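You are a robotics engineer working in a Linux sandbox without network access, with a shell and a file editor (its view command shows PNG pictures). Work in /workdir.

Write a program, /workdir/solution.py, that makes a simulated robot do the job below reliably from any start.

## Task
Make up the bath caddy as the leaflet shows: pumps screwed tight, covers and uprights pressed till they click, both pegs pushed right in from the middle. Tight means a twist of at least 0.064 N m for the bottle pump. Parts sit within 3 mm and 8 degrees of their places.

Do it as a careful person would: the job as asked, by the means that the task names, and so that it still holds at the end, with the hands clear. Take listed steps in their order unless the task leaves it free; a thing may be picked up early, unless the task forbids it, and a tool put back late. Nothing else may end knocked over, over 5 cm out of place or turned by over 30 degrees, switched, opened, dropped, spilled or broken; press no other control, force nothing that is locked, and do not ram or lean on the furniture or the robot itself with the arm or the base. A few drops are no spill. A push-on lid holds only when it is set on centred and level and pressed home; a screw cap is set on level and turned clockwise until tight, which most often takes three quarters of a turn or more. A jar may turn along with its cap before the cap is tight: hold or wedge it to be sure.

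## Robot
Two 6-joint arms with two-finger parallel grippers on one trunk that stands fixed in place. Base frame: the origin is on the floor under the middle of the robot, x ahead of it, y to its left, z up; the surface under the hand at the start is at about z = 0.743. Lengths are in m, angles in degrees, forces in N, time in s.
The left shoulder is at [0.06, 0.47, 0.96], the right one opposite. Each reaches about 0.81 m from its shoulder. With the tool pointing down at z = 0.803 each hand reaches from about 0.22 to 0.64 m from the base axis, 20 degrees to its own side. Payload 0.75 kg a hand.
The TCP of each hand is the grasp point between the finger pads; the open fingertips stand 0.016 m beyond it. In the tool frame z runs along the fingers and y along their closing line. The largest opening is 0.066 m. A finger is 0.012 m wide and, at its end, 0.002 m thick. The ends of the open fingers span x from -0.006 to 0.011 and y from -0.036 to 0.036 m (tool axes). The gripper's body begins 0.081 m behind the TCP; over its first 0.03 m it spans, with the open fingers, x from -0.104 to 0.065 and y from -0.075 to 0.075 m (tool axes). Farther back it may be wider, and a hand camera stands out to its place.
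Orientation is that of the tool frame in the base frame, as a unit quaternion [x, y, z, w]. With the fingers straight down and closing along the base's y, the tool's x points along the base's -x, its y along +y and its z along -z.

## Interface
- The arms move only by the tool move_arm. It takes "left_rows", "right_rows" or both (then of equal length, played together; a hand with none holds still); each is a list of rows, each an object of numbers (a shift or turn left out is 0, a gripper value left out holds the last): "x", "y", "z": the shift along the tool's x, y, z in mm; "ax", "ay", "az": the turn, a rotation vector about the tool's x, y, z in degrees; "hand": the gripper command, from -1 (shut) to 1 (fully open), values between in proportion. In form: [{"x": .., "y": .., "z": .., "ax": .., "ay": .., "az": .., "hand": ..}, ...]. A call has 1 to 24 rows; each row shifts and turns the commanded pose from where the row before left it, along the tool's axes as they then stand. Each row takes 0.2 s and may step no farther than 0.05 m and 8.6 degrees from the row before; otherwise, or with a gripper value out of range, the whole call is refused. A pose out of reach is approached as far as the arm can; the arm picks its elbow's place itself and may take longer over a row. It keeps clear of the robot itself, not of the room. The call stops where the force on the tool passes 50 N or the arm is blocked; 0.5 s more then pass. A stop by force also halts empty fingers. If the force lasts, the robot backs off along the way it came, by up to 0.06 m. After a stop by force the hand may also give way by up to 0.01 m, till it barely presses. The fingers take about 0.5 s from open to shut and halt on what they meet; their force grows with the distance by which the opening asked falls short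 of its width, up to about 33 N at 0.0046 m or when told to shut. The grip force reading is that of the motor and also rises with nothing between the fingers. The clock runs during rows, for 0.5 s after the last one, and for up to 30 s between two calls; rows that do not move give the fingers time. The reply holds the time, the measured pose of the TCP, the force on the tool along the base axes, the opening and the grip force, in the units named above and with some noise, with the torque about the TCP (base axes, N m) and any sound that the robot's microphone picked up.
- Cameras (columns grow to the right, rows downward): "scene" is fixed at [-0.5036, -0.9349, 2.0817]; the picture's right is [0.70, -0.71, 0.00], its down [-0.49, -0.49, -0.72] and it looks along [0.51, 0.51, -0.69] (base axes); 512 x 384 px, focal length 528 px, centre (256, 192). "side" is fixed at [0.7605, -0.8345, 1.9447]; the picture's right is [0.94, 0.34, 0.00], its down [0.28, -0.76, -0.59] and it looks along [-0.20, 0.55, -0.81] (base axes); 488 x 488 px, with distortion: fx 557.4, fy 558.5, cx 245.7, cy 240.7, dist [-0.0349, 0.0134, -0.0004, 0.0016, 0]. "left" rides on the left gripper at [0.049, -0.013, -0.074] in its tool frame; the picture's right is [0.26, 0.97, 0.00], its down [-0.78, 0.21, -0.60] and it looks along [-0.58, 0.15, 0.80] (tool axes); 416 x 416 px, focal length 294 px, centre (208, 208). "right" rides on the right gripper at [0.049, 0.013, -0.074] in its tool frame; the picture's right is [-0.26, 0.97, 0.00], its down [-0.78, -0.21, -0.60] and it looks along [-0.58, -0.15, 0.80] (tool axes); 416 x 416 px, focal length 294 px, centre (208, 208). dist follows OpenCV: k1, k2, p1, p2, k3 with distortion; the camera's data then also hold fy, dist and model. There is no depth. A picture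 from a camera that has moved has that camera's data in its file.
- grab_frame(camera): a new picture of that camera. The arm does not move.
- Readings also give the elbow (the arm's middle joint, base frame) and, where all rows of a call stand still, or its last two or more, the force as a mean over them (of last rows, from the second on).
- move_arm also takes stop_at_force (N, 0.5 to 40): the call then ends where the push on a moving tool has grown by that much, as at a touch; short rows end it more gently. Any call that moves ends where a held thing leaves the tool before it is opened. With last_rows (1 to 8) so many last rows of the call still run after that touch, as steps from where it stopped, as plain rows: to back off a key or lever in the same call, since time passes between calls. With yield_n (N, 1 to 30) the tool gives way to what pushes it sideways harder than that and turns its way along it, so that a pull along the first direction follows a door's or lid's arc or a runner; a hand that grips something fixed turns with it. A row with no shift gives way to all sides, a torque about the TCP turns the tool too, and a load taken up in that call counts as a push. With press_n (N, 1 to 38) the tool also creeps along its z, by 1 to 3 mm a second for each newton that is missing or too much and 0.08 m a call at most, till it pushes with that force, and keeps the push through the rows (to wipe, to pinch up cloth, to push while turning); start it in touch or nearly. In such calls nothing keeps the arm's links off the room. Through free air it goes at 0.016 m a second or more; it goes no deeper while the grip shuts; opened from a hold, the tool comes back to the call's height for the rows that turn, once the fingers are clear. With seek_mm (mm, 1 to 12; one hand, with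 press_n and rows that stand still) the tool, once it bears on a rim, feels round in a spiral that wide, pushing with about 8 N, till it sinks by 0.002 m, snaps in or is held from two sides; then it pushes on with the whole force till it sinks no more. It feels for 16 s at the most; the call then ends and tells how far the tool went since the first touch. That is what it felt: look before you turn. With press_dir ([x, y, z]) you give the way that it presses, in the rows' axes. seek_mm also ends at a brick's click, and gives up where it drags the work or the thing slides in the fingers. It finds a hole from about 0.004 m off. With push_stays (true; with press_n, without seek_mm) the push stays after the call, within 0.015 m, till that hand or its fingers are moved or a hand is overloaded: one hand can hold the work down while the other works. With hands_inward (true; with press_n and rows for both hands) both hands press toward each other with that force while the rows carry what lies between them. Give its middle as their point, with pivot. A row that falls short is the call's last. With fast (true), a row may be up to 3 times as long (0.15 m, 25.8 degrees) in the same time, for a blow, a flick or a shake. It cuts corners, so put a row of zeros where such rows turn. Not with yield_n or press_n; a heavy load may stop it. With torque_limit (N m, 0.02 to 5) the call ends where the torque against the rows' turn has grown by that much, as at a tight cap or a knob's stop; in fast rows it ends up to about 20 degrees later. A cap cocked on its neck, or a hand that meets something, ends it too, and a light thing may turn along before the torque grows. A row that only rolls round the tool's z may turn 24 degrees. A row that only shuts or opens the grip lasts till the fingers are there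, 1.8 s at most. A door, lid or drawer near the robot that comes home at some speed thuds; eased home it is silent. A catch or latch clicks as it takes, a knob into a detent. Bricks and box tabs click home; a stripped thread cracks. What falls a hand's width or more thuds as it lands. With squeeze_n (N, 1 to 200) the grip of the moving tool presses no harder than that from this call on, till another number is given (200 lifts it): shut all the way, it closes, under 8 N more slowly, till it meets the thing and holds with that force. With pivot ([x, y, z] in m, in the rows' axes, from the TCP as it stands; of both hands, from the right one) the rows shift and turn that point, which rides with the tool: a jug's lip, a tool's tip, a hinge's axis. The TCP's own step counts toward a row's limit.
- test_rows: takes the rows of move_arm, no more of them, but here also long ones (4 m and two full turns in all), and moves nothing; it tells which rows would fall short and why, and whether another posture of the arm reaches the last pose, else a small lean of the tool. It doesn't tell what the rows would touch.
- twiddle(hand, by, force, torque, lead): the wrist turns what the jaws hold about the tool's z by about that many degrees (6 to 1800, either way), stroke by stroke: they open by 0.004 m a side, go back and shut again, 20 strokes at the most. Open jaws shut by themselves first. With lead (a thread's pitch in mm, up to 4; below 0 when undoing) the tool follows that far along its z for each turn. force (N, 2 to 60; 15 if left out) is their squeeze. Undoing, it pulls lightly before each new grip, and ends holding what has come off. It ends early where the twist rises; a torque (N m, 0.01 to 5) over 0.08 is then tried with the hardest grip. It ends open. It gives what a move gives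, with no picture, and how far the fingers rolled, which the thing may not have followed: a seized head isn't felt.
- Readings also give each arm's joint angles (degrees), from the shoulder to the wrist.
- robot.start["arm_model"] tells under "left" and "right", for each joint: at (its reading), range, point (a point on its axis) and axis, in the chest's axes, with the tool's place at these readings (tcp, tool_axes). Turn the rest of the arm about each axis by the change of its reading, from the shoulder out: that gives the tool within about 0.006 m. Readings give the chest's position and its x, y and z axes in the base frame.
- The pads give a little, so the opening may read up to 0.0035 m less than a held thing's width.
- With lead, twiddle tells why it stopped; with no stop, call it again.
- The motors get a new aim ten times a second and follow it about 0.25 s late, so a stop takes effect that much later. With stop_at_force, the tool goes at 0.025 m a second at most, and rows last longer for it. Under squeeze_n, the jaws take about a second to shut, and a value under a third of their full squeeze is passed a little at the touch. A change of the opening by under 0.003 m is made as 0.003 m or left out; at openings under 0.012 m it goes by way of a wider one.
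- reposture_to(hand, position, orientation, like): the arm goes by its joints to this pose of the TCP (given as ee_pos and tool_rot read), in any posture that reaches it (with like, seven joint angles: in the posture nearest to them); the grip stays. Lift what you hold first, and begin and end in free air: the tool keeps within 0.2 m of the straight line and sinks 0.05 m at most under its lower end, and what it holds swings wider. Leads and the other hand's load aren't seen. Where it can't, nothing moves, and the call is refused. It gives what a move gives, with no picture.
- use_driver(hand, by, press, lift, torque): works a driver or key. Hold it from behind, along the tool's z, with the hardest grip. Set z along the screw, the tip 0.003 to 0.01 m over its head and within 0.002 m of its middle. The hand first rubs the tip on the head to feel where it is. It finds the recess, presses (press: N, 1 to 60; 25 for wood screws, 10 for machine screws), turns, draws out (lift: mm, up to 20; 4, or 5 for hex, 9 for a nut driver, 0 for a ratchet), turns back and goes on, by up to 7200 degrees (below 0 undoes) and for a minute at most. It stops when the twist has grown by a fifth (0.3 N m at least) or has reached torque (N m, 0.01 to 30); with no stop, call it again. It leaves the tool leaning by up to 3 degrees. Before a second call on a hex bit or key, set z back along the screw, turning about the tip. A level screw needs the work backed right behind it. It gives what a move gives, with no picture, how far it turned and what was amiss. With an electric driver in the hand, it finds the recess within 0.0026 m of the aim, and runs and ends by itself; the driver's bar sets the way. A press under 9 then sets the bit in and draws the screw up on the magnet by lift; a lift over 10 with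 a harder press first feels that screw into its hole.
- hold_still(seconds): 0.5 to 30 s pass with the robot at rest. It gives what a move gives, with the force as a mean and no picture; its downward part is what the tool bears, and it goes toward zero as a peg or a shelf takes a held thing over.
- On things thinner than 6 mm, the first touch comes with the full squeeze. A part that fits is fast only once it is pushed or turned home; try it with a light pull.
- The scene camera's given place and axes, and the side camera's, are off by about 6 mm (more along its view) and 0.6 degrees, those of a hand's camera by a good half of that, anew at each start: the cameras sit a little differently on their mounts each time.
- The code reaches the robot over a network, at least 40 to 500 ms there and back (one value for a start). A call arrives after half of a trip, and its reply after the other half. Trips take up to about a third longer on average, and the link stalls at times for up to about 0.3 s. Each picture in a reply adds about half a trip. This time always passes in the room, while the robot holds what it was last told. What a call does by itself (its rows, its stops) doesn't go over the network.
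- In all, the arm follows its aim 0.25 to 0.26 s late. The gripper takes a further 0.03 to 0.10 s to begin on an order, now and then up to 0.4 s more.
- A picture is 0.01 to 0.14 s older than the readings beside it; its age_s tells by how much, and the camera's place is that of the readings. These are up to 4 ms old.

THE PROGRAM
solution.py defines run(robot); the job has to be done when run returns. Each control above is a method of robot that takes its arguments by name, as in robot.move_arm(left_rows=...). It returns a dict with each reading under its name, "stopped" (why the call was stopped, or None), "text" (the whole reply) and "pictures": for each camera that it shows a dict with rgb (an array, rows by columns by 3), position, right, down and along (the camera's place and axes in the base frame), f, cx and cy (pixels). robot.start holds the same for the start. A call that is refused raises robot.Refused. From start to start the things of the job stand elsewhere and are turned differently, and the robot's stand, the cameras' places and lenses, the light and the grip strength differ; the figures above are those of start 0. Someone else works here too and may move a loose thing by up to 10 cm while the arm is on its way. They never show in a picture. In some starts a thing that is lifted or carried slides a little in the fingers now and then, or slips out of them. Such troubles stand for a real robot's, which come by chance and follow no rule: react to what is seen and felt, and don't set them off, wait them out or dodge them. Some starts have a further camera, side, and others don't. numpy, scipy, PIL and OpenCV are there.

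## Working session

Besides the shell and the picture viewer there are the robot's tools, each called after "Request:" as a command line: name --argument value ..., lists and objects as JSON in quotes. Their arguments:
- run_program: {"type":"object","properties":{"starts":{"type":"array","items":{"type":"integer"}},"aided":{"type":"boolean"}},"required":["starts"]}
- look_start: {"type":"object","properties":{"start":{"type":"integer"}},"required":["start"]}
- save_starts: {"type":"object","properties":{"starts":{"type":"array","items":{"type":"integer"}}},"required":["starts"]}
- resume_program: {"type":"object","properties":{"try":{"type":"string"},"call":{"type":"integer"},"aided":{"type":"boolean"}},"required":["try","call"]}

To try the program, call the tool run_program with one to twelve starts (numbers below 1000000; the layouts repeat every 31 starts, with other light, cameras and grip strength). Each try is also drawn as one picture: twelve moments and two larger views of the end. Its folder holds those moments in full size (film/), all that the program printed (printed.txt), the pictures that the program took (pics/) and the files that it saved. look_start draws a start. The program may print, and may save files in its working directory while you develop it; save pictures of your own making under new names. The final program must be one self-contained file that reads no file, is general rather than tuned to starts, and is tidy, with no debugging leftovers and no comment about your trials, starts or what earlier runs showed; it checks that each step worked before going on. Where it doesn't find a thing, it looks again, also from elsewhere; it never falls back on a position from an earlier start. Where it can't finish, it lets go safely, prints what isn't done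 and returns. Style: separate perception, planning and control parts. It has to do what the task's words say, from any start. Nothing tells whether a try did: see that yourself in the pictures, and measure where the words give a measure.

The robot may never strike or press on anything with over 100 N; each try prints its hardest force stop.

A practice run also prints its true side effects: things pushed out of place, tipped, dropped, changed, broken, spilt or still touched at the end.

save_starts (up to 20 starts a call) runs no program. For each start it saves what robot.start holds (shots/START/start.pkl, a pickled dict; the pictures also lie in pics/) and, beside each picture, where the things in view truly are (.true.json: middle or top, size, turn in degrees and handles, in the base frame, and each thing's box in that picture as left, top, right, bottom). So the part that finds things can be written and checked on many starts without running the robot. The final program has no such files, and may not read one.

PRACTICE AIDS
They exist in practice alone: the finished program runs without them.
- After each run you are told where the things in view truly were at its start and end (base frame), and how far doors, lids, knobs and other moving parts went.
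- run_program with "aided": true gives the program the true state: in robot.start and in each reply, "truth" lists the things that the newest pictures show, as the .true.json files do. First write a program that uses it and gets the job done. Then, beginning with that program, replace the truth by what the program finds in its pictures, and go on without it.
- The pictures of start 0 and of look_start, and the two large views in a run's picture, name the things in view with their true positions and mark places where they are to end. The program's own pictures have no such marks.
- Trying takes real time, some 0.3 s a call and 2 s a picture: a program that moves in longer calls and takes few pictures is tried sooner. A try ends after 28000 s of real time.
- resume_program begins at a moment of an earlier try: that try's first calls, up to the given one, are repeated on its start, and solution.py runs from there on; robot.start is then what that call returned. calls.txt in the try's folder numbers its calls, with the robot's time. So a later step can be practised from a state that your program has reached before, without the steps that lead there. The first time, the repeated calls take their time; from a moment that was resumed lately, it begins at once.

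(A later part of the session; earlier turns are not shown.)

Request:
run_program --starts '[11,12,13,14,15,16]'

```text
start 11: the program ran to its end; ended at 2976 s after 1542 calls; force stops 3, the hardest at 63 N; side effects: none; picture: runs/028_start11/film.png
truly, at the start (base frame, m): caddy base middle [0.474, -0.013, 0.763], turned -95.0 degrees; blue refill bottle middle [0.593, 0.339, 0.795], turned 34.0 degrees; pink refill bottle middle [0.333, 0.014, 0.795], turned -131.0 degrees; green refill bottle middle [0.569, 0.227, 0.795], turned 19.0 degrees; yellow refill bottle middle [0.655, 0.189, 0.795], turned -37.0 degrees; orange wrapped soap middle [0.396, -0.204, 0.78], turned 170.0 degrees; black wrapped soap middle [0.346, -0.117, 0.78], turned 72.0 degrees; wooden bath token middle [0.54, -0.38, 0.789], turned -95.0 degrees; caddy handle middle [0.276, -0.369, 0.755], turned -99.0 degrees; locking peg middle [0.41, -0.359, 0.758], turned -142.0 degrees; locking peg middle [0.393, -0.429, 0.758], turned -140.0 degrees; bottle pump middle [0.503, 0.498, 0.769], turned -138.0 degrees; clear pump cover middle [0.439, 0.196, 0.769], turned -44.0 degrees; bottle pump middle [0.469, 0.363, 0.763], turned 161.0 degrees; clear pump cover middle [0.339, 0.281, 0.769], turned 80.0 degrees; bottle pump middle [0.498, 0.242, 0.807], turned -95.0 degrees
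truly, at the end (base frame, m): caddy base middle [0.369, 0.064, 0.763], turned -104.0 degrees; blue refill bottle middle [0.423, 0.118, 0.802], turned -14.0 degrees; pink refill bottle middle [0.392, -0.01, 0.802], turned -13.0 degrees; green refill bottle middle [0.345, 0.137, 0.802], turned -103.0 degrees; yellow refill bottle middle [0.314, 0.008, 0.802], turned -104.0 degrees; orange wrapped soap middle [0.407, 0.054, 0.787], turned -103.0 degrees; black wrapped soap middle [0.33, 0.074, 0.787], turned 77.0 degrees; wooden bath token middle [0.369, 0.064, 0.792], turned 76.0 degrees; caddy handle middle [0.369, 0.063, 0.918], turned 76.0 degrees; locking peg middle [0.394, 0.171, 0.933], turned 78.0 degrees; locking peg middle [0.325, -0.366, 0.758], turned -107.0 degrees; bottle pump middle [0.423, 0.118, 0.823], turned -13.0 degrees; clear pump cover middle [0.314, 0.008, 0.854], turned 124.0 degrees; bottle pump middle [0.314, 0.008, 0.823], turned -95.0 degrees; clear pump cover middle [0.423, 0.118, 0.854], turned -165.0 degrees; bottle pump middle [0.345, 0.137, 0.823], turned 166.0 degrees
done 18 of 20; troubles 13 cpu 113

start 12: the program ran to its end; ended at 1633 s after 944 calls; force stops 0; side effects: none; picture: runs/028_start12/film.png
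truly, at the start (base frame, m): caddy base middle [0.44, 0.016, 0.758], turned -20.0 degrees; blue refill bottle middle [0.649, 0.485, 0.786], turned -92.0 degrees; pink refill bottle middle [0.581, 0.176, 0.786], turned -73.0 degrees; green refill bottle middle [0.364, 0.334, 0.786], turned -132.0 degrees; yellow refill bottle middle [0.632, 0.274, 0.786], turned 86.0 degrees; orange wrapped soap middle [0.328, -0.16, 0.773], turned 29.0 degrees; black wrapped soap middle [0.43, -0.356, 0.773], turned -37.0 degrees; wooden bath token middle [0.548, -0.339, 0.78], turned -96.0 degrees; caddy handle middle [0.322, -0.333, 0.75], turned 92.0 degrees; locking peg middle [0.487, -0.445, 0.753], turned 62.0 degrees; locking peg middle [0.456, -0.293, 0.753], turned 76.0 degrees; bottle pump middle [0.493, 0.452, 0.763], turned 105.0 degrees; clear pump cover middle [0.355, 0.194, 0.763], turned 180.0 degrees; bottle pump middle [0.519, 0.339, 0.796], turned -96.0 degrees; clear pump cover middle [0.432, 0.29, 0.763], turned 149.0 degrees; bottle pump middle [0.512, 0.279, 0.796], turned -96.0 degrees
truly, at the end (base frame, m): caddy base middle [0.389, -0.025, 0.758], turned -65.0 degrees; blue refill bottle middle [0.649, 0.485, 0.786], turned -92.0 degrees; pink refill bottle middle [0.581, 0.176, 0.786], turned -73.0 degrees; green refill bottle middle [0.364, 0.334, 0.786], turned -132.0 degrees; yellow refill bottle middle [0.632, 0.274, 0.786], turned 86.0 degrees; orange wrapped soap middle [0.328, -0.16, 0.773], turned 29.0 degrees; black wrapped soap middle [0.43, -0.356, 0.773], turned -37.0 degrees; wooden bath token middle [0.527, -0.037, 0.749], turned 145.0 degrees; caddy handle middle [0.322, -0.333, 0.75], turned 92.0 degrees; locking peg middle [0.487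, -0.445, 0.753], turned 62.0 degrees; locking peg middle [0.456, -0.293, 0.753], turned 76.0 degrees; bottle pump middle [0.493, 0.452, 0.763], turned 105.0 degrees; clear pump cover middle [0.355, 0.194, 0.763], turned 180.0 degrees; bottle pump middle [0.519, 0.339, 0.796], turned -96.0 degrees; clear pump cover middle [0.432, 0.29, 0.763], turned 149.0 degrees; bottle pump middle [0.512, 0.279, 0.796], turned -96.0 degrees
done 0 of 20; troubles 2 cpu 73

start 13: the program ran to its end; ended at 3107 s after 1686 calls; force stops 0; side effects: none; picture: runs/028_start13/film.png
truly, at the start (base frame, m): caddy base middle [0.417, -0.136, 0.754], turned -2.0 degrees; blue refill bottle middle [0.447, 0.379, 0.783], turned -133.0 degrees; pink refill bottle middle [0.349, -0.009, 0.783], turned -178.0 degrees; green refill bottle middle [0.595, 0.269, 0.783], turned 69.0 degrees; yellow refill bottle middle [0.427, 0.035, 0.783], turned 157.0 degrees; orange wrapped soap middle [0.3, -0.316, 0.769], turned -114.0 degrees; black wrapped soap middle [0.54, -0.025, 0.769], turned 40.0 degrees; wooden bath token middle [0.568, -0.431, 0.777], turned -93.0 degrees; caddy handle middle [0.376, -0.368, 0.746], turned -93.0 degrees; locking peg middle [0.451, -0.419, 0.748], turned 56.0 degrees; locking peg middle [0.514, -0.336, 0.748], turned -112.0 degrees; bottle pump middle [0.534, 0.418, 0.753], turned 129.0 degrees; clear pump cover middle [0.31, 0.068, 0.759], turned 3.0 degrees; bottle pump middle [0.485, 0.313, 0.794], turned 103.0 degrees; clear pump cover middle [0.348, 0.126, 0.765], turned -94.0 degrees; bottle pump middle [0.5, 0.185, 0.794], turned -93.0 degrees
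truly, at the end (base frame, m): caddy base middle [0.463, -0.141, 0.754], turned -2.0 degrees; blue refill bottle middle [0.404, -0.101, 0.789], turned -2.0 degrees; pink refill bottle middle [0.524, -0.107, 0.789], turned -92.0 degrees; green refill bottle middle [0.401, -0.176, 0.789], turned 88.0 degrees; yellow refill bottle middle [0.521, -0.179, 0.789], turned 88.0 degrees; orange wrapped soap middle [0.464, -0.103, 0.775], turned 178.0 degrees; black wrapped soap middle [0.461, -0.177, 0.775], turned -2.0 degrees; wooden bath token middle [0.462, -0.14, 0.78], turned 178.0 degrees; caddy handle middle [0.463, -0.141, 0.895], turned 178.0 degrees; locking peg middle [0.402, -0.14, 0.909], turned 179.0 degrees; locking peg middle [0.515, -0.287, 0.747], turned 143.0 degrees; bottle pump middle [0.404, -0.101, 0.809], turned 121.0 degrees; clear pump cover middle [0.404, -0.101, 0.837], turned 56.0 degrees; bottle pump middle [0.401, -0.176, 0.809], turned -171.0 degrees; clear pump cover middle [0.524, -0.107, 0.837], turned 176.0 degrees; bottle pump middle [0.524, -0.107, 0.809], turned -140.0 degrees
done 19 of 20; troubles 7 cpu 168

start 14: the program ran to its end; ended at 3255 s after 1686 calls; force stops 0; side effects: none; picture: runs/028_start14/film.png
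truly, at the start (base frame, m): caddy base middle [0.474, 0.051, 0.753], turned -88.0 degrees; blue refill bottle middle [0.681, 0.456, 0.784], turned -22.0 degrees; pink refill bottle middle [0.558, 0.306, 0.784], turned 7.0 degrees; green refill bottle middle [0.297, 0.522, 0.784], turned 2.0 degrees; yellow refill bottle middle [0.65, 0.09, 0.784], turned -160.0 degrees; orange wrapped soap middle [0.674, -0.373, 0.769], turned -25.0 degrees; black wrapped soap middle [0.487, -0.142, 0.769], turned 96.0 degrees; wooden bath token middle [0.588, -0.301, 0.778], turned -88.0 degrees; caddy handle middle [0.346, -0.281, 0.745], turned 64.0 degrees; locking peg middle [0.48, -0.424, 0.748], turned -135.0 degrees; locking peg middle [0.463, -0.229, 0.748], turned -69.0 degrees; bottle pump middle [0.48, 0.53, 0.752], turned -132.0 degrees; clear pump cover middle [0.378, 0.249, 0.758], turned 163.0 degrees; bottle pump middle [0.462, 0.374, 0.795], turned -88.0 degrees; clear pump cover middle [0.299, 0.25, 0.758], turned -78.0 degrees; bottle pump middle [0.487, 0.309, 0.795], turned -57.0 degrees
truly, at the end (base frame, m): caddy base middle [0.382, 0.003, 0.753], turned -100.0 degrees; blue refill bottle middle [0.432, 0.057, 0.79], turned -101.0 degrees; pink refill bottle middle [0.41, -0.066, 0.79], turned 169.0 degrees; green refill bottle middle [0.355, 0.072, 0.79], turned 79.0 degrees; yellow refill bottle middle [0.334, -0.053, 0.79], turned 170.0 degrees; orange wrapped soap middle [0.42, -0.004, 0.775], turned -100.0 degrees; black wrapped soap middle [0.344, 0.009, 0.775], turned 79.0 degrees; wooden bath token middle [0.382, 0.003, 0.781], turned -100.0 degrees; caddy handle middle [0.346, -0.281, 0.745], turned 64.0 degrees; locking peg middle [0.48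, -0.424, 0.748], turned -135.0 degrees; locking peg middle [0.463, -0.229, 0.748], turned -69.0 degrees; bottle pump middle [0.432, 0.057, 0.811], turned 168.0 degrees; clear pump cover middle [0.432, 0.057, 0.84], turned 95.0 degrees; bottle pump middle [0.41, -0.066, 0.811], turned -151.0 degrees; clear pump cover middle [0.41, -0.066, 0.84], turned 166.0 degrees; bottle pump middle [0.355, 0.072, 0.811], turned 17.0 degrees
done 16 of 20; troubles 0 cpu 98

start 15: the program ran to its end; ended at 3812 s after 1902 calls; force stops 0; side effects: none; picture: runs/028_start15/film.png
truly, at the start (base frame, m): caddy base middle [0.48, -0.079, 0.75], turned 89.0 degrees; blue refill bottle middle [0.727, 0.316, 0.779], turned 15.0 degrees; pink refill bottle middle [0.643, 0.005, 0.779], turned 157.0 degrees; green refill bottle middle [0.339, 0.256, 0.779], turned -28.0 degrees; yellow refill bottle middle [0.632, -0.072, 0.779], turned -155.0 degrees; orange wrapped soap middle [0.762, -0.456, 0.765], turned -166.0 degrees; black wrapped soap middle [0.323, -0.055, 0.765], turned -10.0 degrees; wooden bath token middle [0.601, -0.428, 0.773], turned -91.0 degrees; caddy handle middle [0.359, -0.398, 0.742], turned -87.0 degrees; locking peg middle [0.44, -0.387, 0.744], turned -54.0 degrees; locking peg middle [0.56, -0.477, 0.744], turned 103.0 degrees; bottle pump middle [0.662, 0.144, 0.749], turned 144.0 degrees; clear pump cover middle [0.318, 0.011, 0.755], turned -9.0 degrees; bottle pump middle [0.584, 0.125, 0.749], turned -6.0 degrees; clear pump cover middle [0.422, 0.094, 0.755], turned 88.0 degrees; bottle pump middle [0.557, 0.134, 0.755], turned -86.0 degrees
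truly, at the end (base frame, m): caddy base middle [0.423, -0.151, 0.75], turned 57.0 degrees; blue refill bottle middle [0.487, -0.122, 0.784], turned -34.0 degrees; pink refill bottle middle [0.42, -0.222, 0.784], turned -123.0 degrees; green refill bottle middle [0.425, -0.081, 0.784], turned 57.0 degrees; yellow refill bottle middle [0.359, -0.182, 0.784], turned -33.0 degrees; orange wrapped soap middle [0.453, -0.172, 0.771], turned 57.0 degrees; black wrapped soap middle [0.392, -0.132, 0.771], turned 57.0 degrees; wooden bath token middle [0.422, -0.151, 0.776], turned 57.0 degrees; caddy handle middle [0.359, -0.398, 0.742], turned -87.0 degrees; locking peg middle [0.44, -0.387, 0.744], turned -54.0 degrees; locking peg middle [0.56, -0.477, 0.744], turned 103.0 degrees; bottle pump middle [0.359, -0.182, 0.804], turned 95.0 degrees; clear pump cover middle [0.42, -0.222, 0.833], turned 74.0 degrees; bottle pump middle [0.425, -0.081, 0.804], turned -38.0 degrees; clear pump cover middle [0.487, -0.122, 0.833], turned 150.0 degrees; bottle pump middle [0.42, -0.222, 0.804], turned -175.0 degrees
done 16 of 20; troubles 6 cpu 105

start 16: the program ran to its end; ended at 1914 s after 838 calls; force stops 0; side effects: caddy pump1 is still touched; caddy green is still touched; picture: runs/028_start16/film.png
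truly, at the start (base frame, m): caddy base middle [0.423, -0.043, 0.754], turned 93.0 degrees; blue refill bottle middle [0.275, 0.432, 0.785], turned -76.0 degrees; pink refill bottle middle [0.563, -0.149, 0.785], turned -159.0 degrees; green refill bottle middle [0.352, 0.186, 0.785], turned -73.0 degrees; yellow refill bottle middle [0.565, -0.047, 0.785], turned 69.0 degrees; orange wrapped soap middle [0.608, -0.503, 0.771], turned 87.0 degrees; black wrapped soap middle [0.466, -0.234, 0.771], turned 152.0 degrees; wooden bath token middle [0.573, -0.404, 0.779], turned -87.0 degrees; caddy handle middle [0.3, -0.33, 0.746], turned -90.0 degrees; locking peg middle [0.398, -0.272, 0.749], turned -110.0 degrees; locking peg middle [0.395, -0.412, 0.749], turned 0.0 degrees; bottle pump middle [0.465, 0.41, 0.759], turned -109.0 degrees; clear pump cover middle [0.276, 0.149, 0.76], turned 71.0 degrees; bottle pump middle [0.581, 0.218, 0.759], turned 149.0 degrees; clear pump cover middle [0.285, 0.241, 0.76], turned -87.0 degrees; bottle pump middle [0.396, 0.186, 0.759], turned 157.0 degrees
truly, at the end (base frame, m): caddy base middle [0.341, -0.032, 0.754], turned 76.0 degrees; blue refill bottle middle [0.395, 0.021, 0.791], turned 165.0 degrees; pink refill bottle middle [0.363, -0.103, 0.791], turned -104.0 degrees; green refill bottle middle [0.317, 0.04, 0.791], turned -104.0 degrees; yellow refill bottle middle [0.288, -0.084, 0.791], turned 77.0 degrees; orange wrapped soap middle [0.38, -0.041, 0.777], turned -104.0 degrees; black wrapped soap middle [0.303, -0.022, 0.777], turned 77.0 degrees; wooden bath token middle [0.341, -0.031, 0.782], turned -104.0 degrees; caddy handle middle [0.3, -0.33, 0.746], turned -90.0 degrees; locking peg middle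 [0.398, -0.272, 0.749], turned -110.0 degrees; locking peg middle [0.395, -0.412, 0.749], turned 0.0 degrees; bottle pump middle [0.271, 0.048, 0.822], turned 67.0 degrees; clear pump cover middle [0.276, 0.149, 0.76], turned 71.0 degrees; bottle pump middle [0.395, 0.021, 0.813], turned 115.0 degrees; bottle pump middle [0.396, 0.186, 0.759], turned 157.0 degrees; clear pump cover middle [0.365, 0.293, 0.76], turned -9.0 degrees
done 7 of 20; troubles 13 cpu 138
```

```bash
cd /workdir; ls runs | tail -12; wc -l src/*; cat runs/028_start11/log.txt | head -150
```

```text
022_start0
023_start0
024_start0
025_start0
026_start0
027_start0
028_start11
028_start12
028_start13
028_start14
028_start15
028_start16
    28 src/00_header.py
    86 src/10_geometry.py
   185 src/20_kinematics.py
   111 src/30_shapes.py
   202 src/35_parts.py
   231 src/40_views.py
   112 src/42_calibrate.py
   231 src/44_detect.py
   153 src/48_world.py
   120 src/50_paths.py
   320 src/54_grasps.py
   180 src/60_arm.py
    99 src/70_hands.py
   276 src/80_handling.py
   168 src/90_task.py
  2502 total
114 194s ===== survey cpu 24 real 148
114 194s bas95 lea0 pum91 tok92 han77 yel77 gre59 pin80 blu65 bla58 ora87 upr86 upr80 tok75 peg82 peg80 cov93 cov91 cov86 cov74 pum87 pum85 pum83 pum81 k 1.06 lack []
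114 194s MOVE pink bottle left 0 final cost 0.07 0.87 at [334.5 13.7 794.2] tilt 0.00 q [-59 46 66 -0 68 -18]
119 229s sight pink bottle 0.82 [0.6 0.6]
120 232s down [-0.2 0.9 -0.3 0.1 0.1 0] op 66.0 66.0
121 234s shut [-0.7 1.3 -3.3 0.2 0.3 0] op 43.7 44.6
123 236s load 0.85 [-0.5 -0.1 0.7 0.3 0.2 -0.3] op 43.7
125 239s load 0.85 [-0.1 -0 0 0 0.1 -0.2] op 43.7
126 242s put [-0.9 0.5 -0.6 0.1 0.2 -0.1]
130 248s MOVE black soap right 0 final cost 0.07 0.88 at [348 -116.7 779.2] tilt 0.00 q [51 34 92 -0 54 -21]
134 259s sight black soap 0.62 [0.8 0.2]
135 262s down [-0.9 1.3 -0.5 0.2 0 -0.1] op 54.0 53.7
138 268s shut [1.6 0.8 0.7 0.1 -0.3 0] op 29.3 29.7
141 271s load 0.60 [-0.5 -0.1 1 -0.9 -0.6 0.1] op 29.3
143 275s load 0.83 [0 -0.1 0 -0.1 0.2 0.4] op 29.3
144 278s put [-0.5 1.7 -1.2 0.1 -0.1 0.3]
147 283s MOVE base right 10 via cost 0.38 0.53 at [475.6 -12.8 762.5] tilt 15.0 q [44 59 49 11 61 135]
151 296s sight base 0.96 [0.6 0]
152 298s down [3.3 -0.9 3.8 0.4 -0.5 -0.3] op 66.0 66.0
154 302s shut [0.7 -0.7 0.5 -0.1 -0 -0] op 49.0 49.2
156 304s load 0.83 [-0.1 -0.1 -0.4 0.2 0.5 0] op 49.0
158 308s load 0.84 [-0 0 0 0 -0 0] op 49.0
159 311s put [0 -1.3 0.6 -0.3 0.1 0.1]
163 317s ===== token cpu 36 real 241
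163 317s MOVE token right 0 final cost 0.11 0.17 at [541.8 -379.6 787.3] tilt 0.66 q [11 38 81 -0 61 -74]
166 326s sight token 0.78 [0.2 0.9]
167 329s down [1.9 -1.2 1.5 0.3 -0.2 -0.3] op 31.9 32.5
169 332s shut [0.6 0.1 -0.2 0 -0.3 -0.4] op 7.40 8.50
172 336s load 0.79 [-0 -0.1 -1.4 -0.5 -0.7 0.1] op 7.40
175 342s caddy 0.91 [0.4 0.1 0.3 0 0 0.1]
175 342s load 0.81 [0.4 0.3 1.2 -0.3 -0.2 -0.1] op 7.40
177 346s over [-0.2 -0.3 0.6 0.1 0.1 -0.2]
178 348s gate 23.4 [0.5 -0.4 15.3 -0 -0.1 -0.1]
179 350s bottom [0.3 -0.3 -0.6 -0 -0.1 -0.1]
184 356s caddy 0.93 [-0.4 -0.3 -1 -0 0.1 0]
184 356s inspect 0.67 [1.2 1] [-1.5 0.4 0.4]
184 356s ===== front black soap cpu 37 real 270
184 356s MOVE black soap right 52 final cost 0.48 0.94 at [395.2 -288.4 779.2] tilt 0.00 q [29 23 112 -0 45 -48]
186 362s sight black soap 0.45 [1.5 0.5]
187 365s down [-0 0.5 -0 -0 -0.1 -0.1] op 66.0 66.0
188 367s shut [0.1 0.4 -0.6 -0 -0.2 -0.1] op 52.8 52.9
190 369s load 0.86 [0.1 -0.1 0.9 -0.2 -1 0.2] op 52.8
192 374s caddy 0.85 [0.4 0.3 0.7 -0 -0 0]
192 374s load 0.80 [0.6 -0.2 -0.8 -0.4 -0.7 -0.3] op 52.8
195 380s over [-0.2 0 1.1 -0.2 0.1 0]
196 382s gate 23.4 [-0.1 -0 13.7 -0.1 -0 0]
197 384s bottom [0.2 0.5 -1 -0 -0 -0]
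202 390s caddy 0.80 [0.2 -0.5 -0.4 0.1 -0.2 0.1]
202 390s inspect 0.81 [1.4 0.6] [-1.3 0.5 -0.5]
202 390s ===== back orange soap cpu 37 real 295
202 390s MOVE orange soap right 54 final cost 0.55 1.09 at [397.1 -204.2 779.2] tilt 15.0 q [43 37 88 -10 68 -32]
204 394s sight orange soap 0.93 [0.7 0.3]
205 397s down [-0.2 0.5 0.2 0.1 -0 0] op 65.8 66.0
206 399s shut [-0.3 0.3 -0.5 0 0 0] op 52.8 52.9
208 401s load 0.92 [-0.3 -0.1 1 0.1 -0.1 0] op 52.8
210 406s caddy 0.74 [-0.1 0.5 0.5 0 0.1 -0.1]
210 406s load 0.87 [-0.2 0.1 0.2 -0.1 0.2 0.1] op 52.8
215 415s over [-0.4 -0.5 -1.5 -0.1 0.1 0.1]
216 417s gate 23.4 [-0.7 -0.6 13.3 -0.3 0.1 0.3]
217 419s bottom [-0.1 0.1 -2.1 -0.2 0 0.2]
222 425s caddy 0.70 [-0.3 -0.2 0 0 0 -0.1]
222 425s inspect 0.80 [1.5 0.5] [0.6 -0.7 -1.3]
222 425s ===== back left blue bottle cpu 37 real 323
222 425s MOVE blue bottle left 0 final cost 0.07 0.13 at [594.2 338.8 794.2] tilt 0.00 q [-14 49 61 -0 70 -135]
227 438s sight blue bottle 0.70 [0.4 1.4]
228 441s down [-0.9 -0.1 -1.4 0 -0 -0.2] op 65.8 66.0
229 444s shut [-0.8 -0.2 -1.6 0 -0 -0.2] op 43.7 44.6
231 446s load 0.83 [-0.5 -0.2 0.2 0.4 0 0.4] op 43.7
233 451s caddy 0.86 [0.1 -0.1 0.2 -0 -0.1 -0.1]
233 451s load 0.73 [-0.2 0 0.1 0.1 -0.1 0.5] op 43.7
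237 458s over [-0.2 -0.5 -0.5 -0.1 -0 -0]
238 461s gate 23.4 [-0.1 0.5 13.7 0.2 0.2 0.1]
239 463s bottom [0 0.8 -1 0.1 0.1 0]
244 469s caddy 0.90 [-0.1 0 -0.1 0.1 0 -0.1]
244 469s inspect 0.73 [1.5 1] [-1.8 0.9 -0.9]
244 469s ===== back right pink bottle cpu 38 real 353
244 469s MOVE pink bottle left 5 final cost 0.82 1.88 at [327.7 187.6 794.2] tilt 30.0 q [-54 38 88 14 81 -157]
246 472s sight pink bottle 0.80 [0.9 1.2]
247 475s down [-1.5 -0.5 -1 0 0.3 -0.4] op 65.8 66.0
249 479s shut [1.2 -0.4 1.2 -0.2 -0.3 0.4] op 43.7 44.6
251 481s load 0.82 [-0.6 -0.1 0.3 0.1 -0.2 0.1] op 43.7
255 491s caddy 0.83 [0.4 -0.2 0.1 -0.1 0 0.1]
255 491s load 0.89 [-0.1 -0.1 0.3 -0.1 0.3 0.2] op 43.7
256 493s over [0.2 0 -0.8 0.2 -0.1 -0]
257 495s gate 23.4 [-0.8 0 13.8 0.2 0.2 -0.1]
258 497s bottom [-0.4 -0.4 -0.2 0.1 0 -0]
263 503s caddy 0.82 [-0.6 0.6 0.3 -0 -0 0.3]
263 503s inspect 0.78 [0.9 0.9] [1.6 -0.1 -0.2]
263 503s ===== front left green bottle cpu 39 real 379
263 503s MOVE green bottle left 1 final cost 0.07 0.13 at [570.7 227.1 794.2] tilt 0.00 q [-26 53 53 0 74 136]
265 508s sight green bottle 0.79 [0.3 0.2]
266 511s down [-0.3 0.4 -0.3 -0.2 -0 0.2] op 65.8 66.0
267 513s shut [-0.4 0.3 -0.8 -0.3 -0 0.2] op 43.7 44.6
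269 516s load 0.85 [-0.3 -0.1 0.2 0.5 0.1 -0.3] op 43.7
274 530s caddy 0.62 [0.2 -0.9 -0.9 -0 0 -0.5]
274 530s load 0.72 [0.6 -0 4.5 -0.3 0.1 0.6] op 43.7
276 534s over [0.3 0.4 -0.4 -0 -0.1 0]
277 536s gate 23.4 [-0.1 0.4 14.2 -0 -0 0.1]
278 539s bottom [0.3 -0.1 0 -0 -0.1 -0]
283 544s caddy 0.70 [0.2 0.1 0.5 0.2 0 0]
283 544s inspect 0.79 [0.6 0.3] [-0 0 -0.6]
283 544s ===== front right yellow bottle cpu 40 real 410
283 544s MOVE yellow bottle left 5 final cost 0.81 1.62 at [656.7 189.7 794.2] tilt 30.0 q [-23 55 55 -12 42 22]
285 551s sight yellow bottle 0.86 [0.4 1.2]
286 553s down [2 3.6 1.7 -0.1 -0.1 0.3] op 65.8 66.0
288 557s shut [1.3 -1.4 0.7 -0.2 -0.3 0] op 43.7 44.6
290 560s load 0.91 [-0.5 -0.1 0.7 -0.2 0.4 -0.2] op 43.7
293 565s caddy 0.70 [-0.5 0.2 0.1 -0.1 0 0.4]
293 565s load 0.87 [0 -0.1 -0 -0.1 -0 0.1] op 43.7
295 570s over [0 0.2 -1.2 -0 0.1 0.2]
296 572s gate 23.4 [-0.3 -1.2 15.1 -0.3 0.1 -0.1]
297 574s bottom [-0.2 -1.4 0 -0.4 -0 -0.1]
302 580s caddy 0.68 [0.1 0 -0.1 0 -0.1 0]
302 580s inspect 0.86 [1 0.8] [1.4 -0.5 0.2]
302 580s ===== back left pump cpu 40 real 440
302 580s MOVE pump left 14 via cost 0.43 5.70 at [504 498.8 768] tilt 4.79 q [6 33 101 -7 46 3]
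304 588s sight pump 0.92 [0.4 0.5]
305 591s down [1.5 -1.3 0.4 0.2 -0.3 0.1] op 51.8 51.6
307 595s shut [1.4 0.2 0.4 -0.2 -0.4 -0.2] op 26.4 27.6
309 598s load 0.90 [-1.4 0 0.5 0.1 -0.4 -0.2] op 26.4
312 603s load 0.92 [-0.1 0 0.1 0 -0.1 -0] op 26.4
313 606s put [-0.3 0.2 -1.1 0 0.2 0.1]
316 611s MOVE pump left 8 final cost 0.89 2.08 at [539.3 531.4 762.1] tilt 31.0 q [22 47 80 -33 66 122]
318 615s sight pump 0.92 [2.2 1.1]
320 619s down [-1.2 2.6 -0.7 -0.2 0.5 0.3] op 51.6 51.6
323 625s shut [-0.3 -0.1 -0.7 0 -0.1 -0] op 26.9 27.6
325 627s load 0.88 [0.4 0.1 0.8 0.1 -1.3 0.2] op 26.9
329 635s caddy 0.70 [0.4 -0.1 -0.3 -0 0.1 -0.1]
329 635s host [0.1 -0 -0]
329 635s load 0.90 [0 -0 0 0 0 0.1] op 26.9
330 638s over [-0.3 -0.5 1.1 -0.1 -0.1 0.1]
331 640s gate 71.2 [0.1 -1 62.9 -0.1 -0.2 0.1]
335 647s over [0.6 0 0.5 0.1 -0.1 -0.1]
336 649s gate 8.50 [0.7 -0.6 1.3 -0.1 -0.1 -0]
337 651s bottom [1.2 -0.7 1.2 -0.2 -0.3 -0]
342 657s caddy 0.75 [-0.4 0.3 -0.6 0.1 -0 -0.2]
342 657s host [-0.2 0.3 0]
342 657s inspect 0.77 [1.9 0.1] [0.6 0.4 1.7]
346 670s caddy 0.71 [0.5 -0 0.7 0.2 -0.4 0]
346 670s host [-0.1 -0.1 -0]
349 676s grip [-0 -0.1 -1.2 -0 0.1 0.1] 26.2
351 688s stroke 319.8 319.8 False False [0.3 0.4 -3.9] 26.2
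356 698s grip [-1.7 0.7 1 0.1 0.1 -0.2] 26.6
358 712s stroke 319.9 639.7 False False [-1.2 -0 -0.4] 26.4
362 721s grip [0 -0.7 1 -0.2 -0.2 -0.1] 25.9
364 734s    >> stopped in row 7 (left hand): the torque grew by the amount asked
365 735s stroke 234.9 874.5 True False [1.7 -0.4 -0.6] 25.9
370 744s grip [0.2 0.4 0.4 -0 -0.1 0.2] 26.2
371 745s    >> stopped in row 3 (left hand): the torque grew by the amount asked
372 746s stroke 3.31 877.9 True True [0.4 0.4 0.5] 26.4
```

```bash
cd /workdir; cat > tools/brief <<'E'
#!/bin/bash
# brief RUN : only troubles with the MOVE and header before them
awk '/=====/{h=$0;hp=0;next} /MOVE/{m=$0;mp=0;next} /TROUBLE|>>|Trace|Error|stuck|Not done|not done/{ if ($0 ~ /torque grew|heard: snap/) next; if(!hp){print h;hp=1}; if(!mp&&m!=""){print m;mp=1}; print}' /workdir/runs/$1/log.txt | cut -c1-170
E
chmod +x tools/brief; for s in 11 12 13; do echo "--- $s"; tools/brief 028_start$s; cat runs/028_start$s/printed.txt | tail -3 | cut -c1-300; done
```

```text
--- 11
515 1073s ===== front right pump cpu 51 real 930
515 1073s MOVE pump left 184 via cost 4.24 12.0 at [469.9 363.5 761.8] tilt 20.1 q [-24 28 115 34 29 51]
518 1083s TROUBLE things have moved at the pump
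519 1085s MOVE pump left 35 final cost 5.29 8.13 at [460.6 366.9 762.5] tilt 39.5 q [7 31 119 -71 40 2]
603 1235s TROUBLE the front right pump does not go in
626 1279s MOVE pump left 9 final cost 0.27 2.53 at [387.9 450.6 758.6] tilt 28.6 q [-2 40 95 -2 74 -3]
709 1428s TROUBLE the front right pump does not go in
822 1672s ===== back right cover cpu 63 real 1560
822 1672s MOVE cover left 7 final cost 1.08 2.46 at [371 519 768.1] tilt 45.0 q [-14 23 154 129 43 3]
853 1734s TROUBLE the back right cover does not sit right
1040 2100s ===== handle cpu 76 real 1962
1040 2100s MOVE handle right 14 final cost 1.10 1.88 at [274.9 -383 753.9] tilt 15.0 q [33 16 139 -19 36 -31]
1128 2247s TROUBLE the handle does not go in
1152 2289s MOVE handle right 14 final cost 1.74 2.52 at [364.7 -324 753.9] tilt 15.0 q [29 30 111 -6 54 -15]
1236 2428s TROUBLE the handle does not go in
1260 2470s MOVE handle right 62 final cost 1.52 3.06 at [356.9 -321.7 753.9] tilt 0.00 q [28 25 118 -0 37 -20]
1338 2589s TROUBLE the handle does not go in
1451 2781s ===== left peg cpu 87 real 2670
1451 2781s MOVE peg right 93 final cost 0.90 2.34 at [412 -358.5 756.2] tilt 30.0 q [23 45 84 -8 80 -12]
1480 2834s TROUBLE the left peg does not sit right
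1480 2834s MOVE peg left 49 final cost 1.00 1.74 at [386.4 87.7 931.6] tilt 1.77 q [-51 35 60 2 85 31]
1492 2856s TROUBLE the caddy is not where it was
1494 2862s    >> stops so far: 1, the hardest at 60 N | stopped in row 8 (left hand): the force on the tool passed its limit at 60 N (the readings are from after the stop
1495 2863s    >> stops so far: 1, the hardest at 60 N
1495 2863s TROUBLE the left arm was stopped (stopped in row 8 (left hand): the force on the tool passed its limit at 60 N (the readings are from after the stop); the comm
1496 2865s    >> stops so far: 1, the hardest at 60 N
1497 2867s    >> stops so far: 2, the hardest at 60 N | stopped in row 7 (left hand): the force on the tool passed its limit at 53 N (the readings are from after the stop
1498 2868s    >> stops so far: 2, the hardest at 60 N
1498 2868s TROUBLE the left arm was stopped (stopped in row 7 (left hand): the force on the tool passed its limit at 53 N (the readings are from after the stop); the comm
1499 2870s    >> stops so far: 2, the hardest at 60 N
1500 2874s    >> stops so far: 3, the hardest at 63 N | stopped in row 17 (left hand): the force on the tool passed its limit at 63 N (the readings are from after the sto
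1501 2875s    >> stops so far: 3, the hardest at 63 N
1501 2875s TROUBLE the peg has slipped out of the fingers
1502 2877s    >> stops so far: 3, the hardest at 63 N
1503 2881s    >> stops so far: 3, the hardest at 63 N
1504 2882s    >> stops so far: 3, the hardest at 63 N
1505 2885s    >> stops so far: 3, the hardest at 63 N
1507 2888s    >> stops so far: 3, the hardest at 63 N
1509 2892s    >> stops so far: 3, the hardest at 63 N
1511 2894s    >> stops so far: 3, the hardest at 63 N
1513 2899s    >> stops so far: 3, the hardest at 63 N
1515 2903s    >> stops so far: 3, the hardest at 63 N
1516 2904s    >> stops so far: 3, the hardest at 63 N
1518 2908s    >> stops so far: 3, the hardest at 63 N
1520 2926s    >> stops so far: 3, the hardest at 63 N
1521 2928s    >> stops so far: 3, the hardest at 63 N
1522 2928s    >> stops so far: 3, the hardest at 63 N
1523 2931s    >> stops so far: 3, the hardest at 63 N
1525 2935s    >> stops so far: 3, the hardest at 63 N
1527 2940s    >> stops so far: 3, the hardest at 63 N
1529 2944s    >> stops so far: 3, the hardest at 63 N
1531 2947s    >> stops so far: 3, the hardest at 63 N
1533 2950s    >> stops so far: 3, the hardest at 63 N
1534 2951s    >> stops so far: 3, the hardest at 63 N
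1536 2955s    >> stops so far: 3, the hardest at 63 N
1537 2955s MOVE peg right 93 final cost 0.92 2.35 at [394.6 -428.6 756.2] tilt 30.0 q [16 39 96 -12 73 -18]
1538 2970s    >> stops so far: 3, the hardest at 63 N
1539 2972s    >> stops so far: 3, the hardest at 63 N
1540 2973s    >> stops so far: 3, the hardest at 63 N
1541 2976s    >> stops so far: 3, the hardest at 63 N
1542 2976s TROUBLE things have moved at the peg
done 18 of 20; troubles 13 cpu 113
--- 12
112 173s ===== survey cpu 23 real 138
112 173s MOVE base left 6 via cost 0.40 0.78 at [440 7.3 757.8] tilt 15.0 q [-53 55 58 10 54 -37]
117 204s TROUBLE things have moved at the base
148 261s ===== token cpu 35 real 206
148 261s MOVE token right 1 final cost 0.08 0.13 at [541.4 -349.9 779.7] tilt 0.22 q [14 39 81 0 59 111]
193 332s TROUBLE the right arm does not reach
done 0 of 20; troubles 2 cpu 73
--- 13
540 1015s ===== back left cover cpu 40 real 909
540 1015s MOVE cover left 10 final cost 0.43 2.18 at [309.9 64.4 757.9] tilt 15.0 q [-65 37 95 20 43 -82]
555 1046s TROUBLE the cover is upside down
578 1081s MOVE cover left 13 final cost 1.19 4.60 at [456.8 25.5 757.9] tilt 15.0 q [-45 54 62 -6 50 -69]
594 1116s TROUBLE the cover is upside down
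690 1286s ===== front left cover cpu 50 real 1119
690 1286s MOVE cover left 12 via cost 0.07 5.27 at [393.9 205.4 757.9] tilt 0.00 q [-38 32 104 0 44 17]
694 1296s TROUBLE things have moved at the cover
723 1352s MOVE cover left 6 final cost 1.36 2.31 at [372.5 228.4 757.9] tilt 45.0 q [-55 48 87 34 80 -146]
737 1379s TROUBLE the cover is upside down
979 1831s ===== right peg cpu 68 real 1606
979 1831s MOVE peg right 48 final cost 1.06 1.96 at [509.8 -342.3 747] tilt 0.00 q [17 41 88 -0 51 130]
1004 1872s TROUBLE the right peg does not sit right
1004 1872s MOVE peg right 49 final cost 1.06 1.96 at [512.1 -145.7 907.4] tilt 1.12 q [37 40 55 -0 83 -139]
1013 1886s TROUBLE the caddy is not where it was
1051 1956s MOVE peg right 48 final cost 0.67 1.57 at [447.6 -312.3 747] tilt 0.00 q [23 32 106 -0 42 44]
1060 1979s TROUBLE the caddy is not where it was
done 19 of 20; troubles 7 cpu 168
```

```bash
cd /workdir; for s in 14 15 16; do echo "--- $s"; tools/brief 028_start$s; cat runs/028_start$s/printed.txt | tail -3 | cut -c1-300; done
```

```text
--- 14
done 16 of 20; troubles 0 cpu 98
--- 15
171 329s ===== back orange soap cpu 30 real 242
171 329s MOVE orange soap right 33 final cost 2.36 6.16 at [768 -451.3 764.3] tilt 45.0 q [-2 61 53 28 25 -38]
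175 340s TROUBLE the fingers have met something at the orange soap
176 342s MOVE orange soap right 7 final cost 1.90 6.81 at [770 -450.9 763.8] tilt 45.0 q [-2 63 50 26 25 -35]
184 355s TROUBLE the hand does not get there
314 612s ===== front right yellow bottle cpu 35 real 443
315 614s MOVE yellow bottle right 191 final cost 5.16 9.09 at [634.8 -68.3 778.1] tilt 60.0 q [47 66 45 -68 48 92]
398 753s TROUBLE the front right yellow bottle does not go in
684 1408s ===== front right pump cpu 50 real 1159
685 1410s MOVE pump left 39 via cost 6.74 13.0 at [662.9 148.8 747.9] tilt 30.0 q [-25 65 44 -7 41 -80]
691 1428s TROUBLE the fingers have met something at the pump
774 1613s ===== back left cover cpu 56 real 1366
775 1615s MOVE cover right 11 final cost 0.53 3.52 at [319.8 12.1 754.3] tilt 15.0 q [55 61 49 14 78 60]
789 1644s TROUBLE the caddy is not where it was
826 1715s MOVE cover right 8 final cost 1.14 2.33 at [509.1 -325.2 754.2] tilt 30.0 q [25 60 54 -15 93 152]
828 1720s TROUBLE things have moved at the cover
done 16 of 20; troubles 6 cpu 105
--- 16
275 582s ===== back left pump cpu 36 real 422
275 582s MOVE pump left 8 final cost 1.57 2.70 at [573.5 225.2 758.8] tilt 44.4 q [-12 46 92 -73 36 111]
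368 796s TROUBLE the caddy is not where it was
389 847s TROUBLE the caddy is not where it was
410 900s TROUBLE the caddy is not where it was
431 953s TROUBLE the caddy is not where it was
453 1010s TROUBLE the caddy is not where it was
474 1068s TROUBLE the caddy is not where it was
474 1068s ===== back right pump cpu 76 real 823
506 1143s MOVE pump left 6 final cost 1.42 2.23 at [534.6 480.8 753.6] tilt 46.0 q [21 53 77 -45 75 132]
516 1166s TROUBLE the caddy is not where it was
559 1264s MOVE pump left 9 final cost 0.76 2.92 at [596.1 80.7 752.5] tilt 30.7 q [-28 61 54 -30 47 -118]
570 1291s TROUBLE the caddy is not where it was
612 1385s MOVE pump left 8 final cost 0.94 2.65 at [634.2 349.5 752.7] tilt 30.7 q [-24 58 60 35 61 -96]
622 1409s TROUBLE the caddy is not where it was
666 1512s MOVE pump left 6 final cost 2.16 2.97 at [598.9 177.1 753.3] tilt 46.2 q [-14 57 69 -59 50 105]
676 1537s TROUBLE the caddy is not where it was
718 1633s MOVE pump left 58 final cost 1.93 3.11 at [591.6 340.2 753.3] tilt 46.9 q [-32 58 68 51 69 -119]
728 1658s TROUBLE the caddy is not where it was
728 1658s ===== front left pump cpu 121 real 1245
773 1764s MOVE pump left 10 final cost 0.44 2.27 at [540.1 297.8 752.7] tilt 15.9 q [-11 47 77 -19 58 103]
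784 1790s TROUBLE the caddy is not where it was
827 1885s MOVE pump left 11 final cost 0.16 2.93 at [576.5 220.6 752.5] tilt 16.5 q [-22 46 81 -11 39 -146]
838 1913s TROUBLE the caddy is not where it was
done 7 of 20; troubles 13 cpu 138
```

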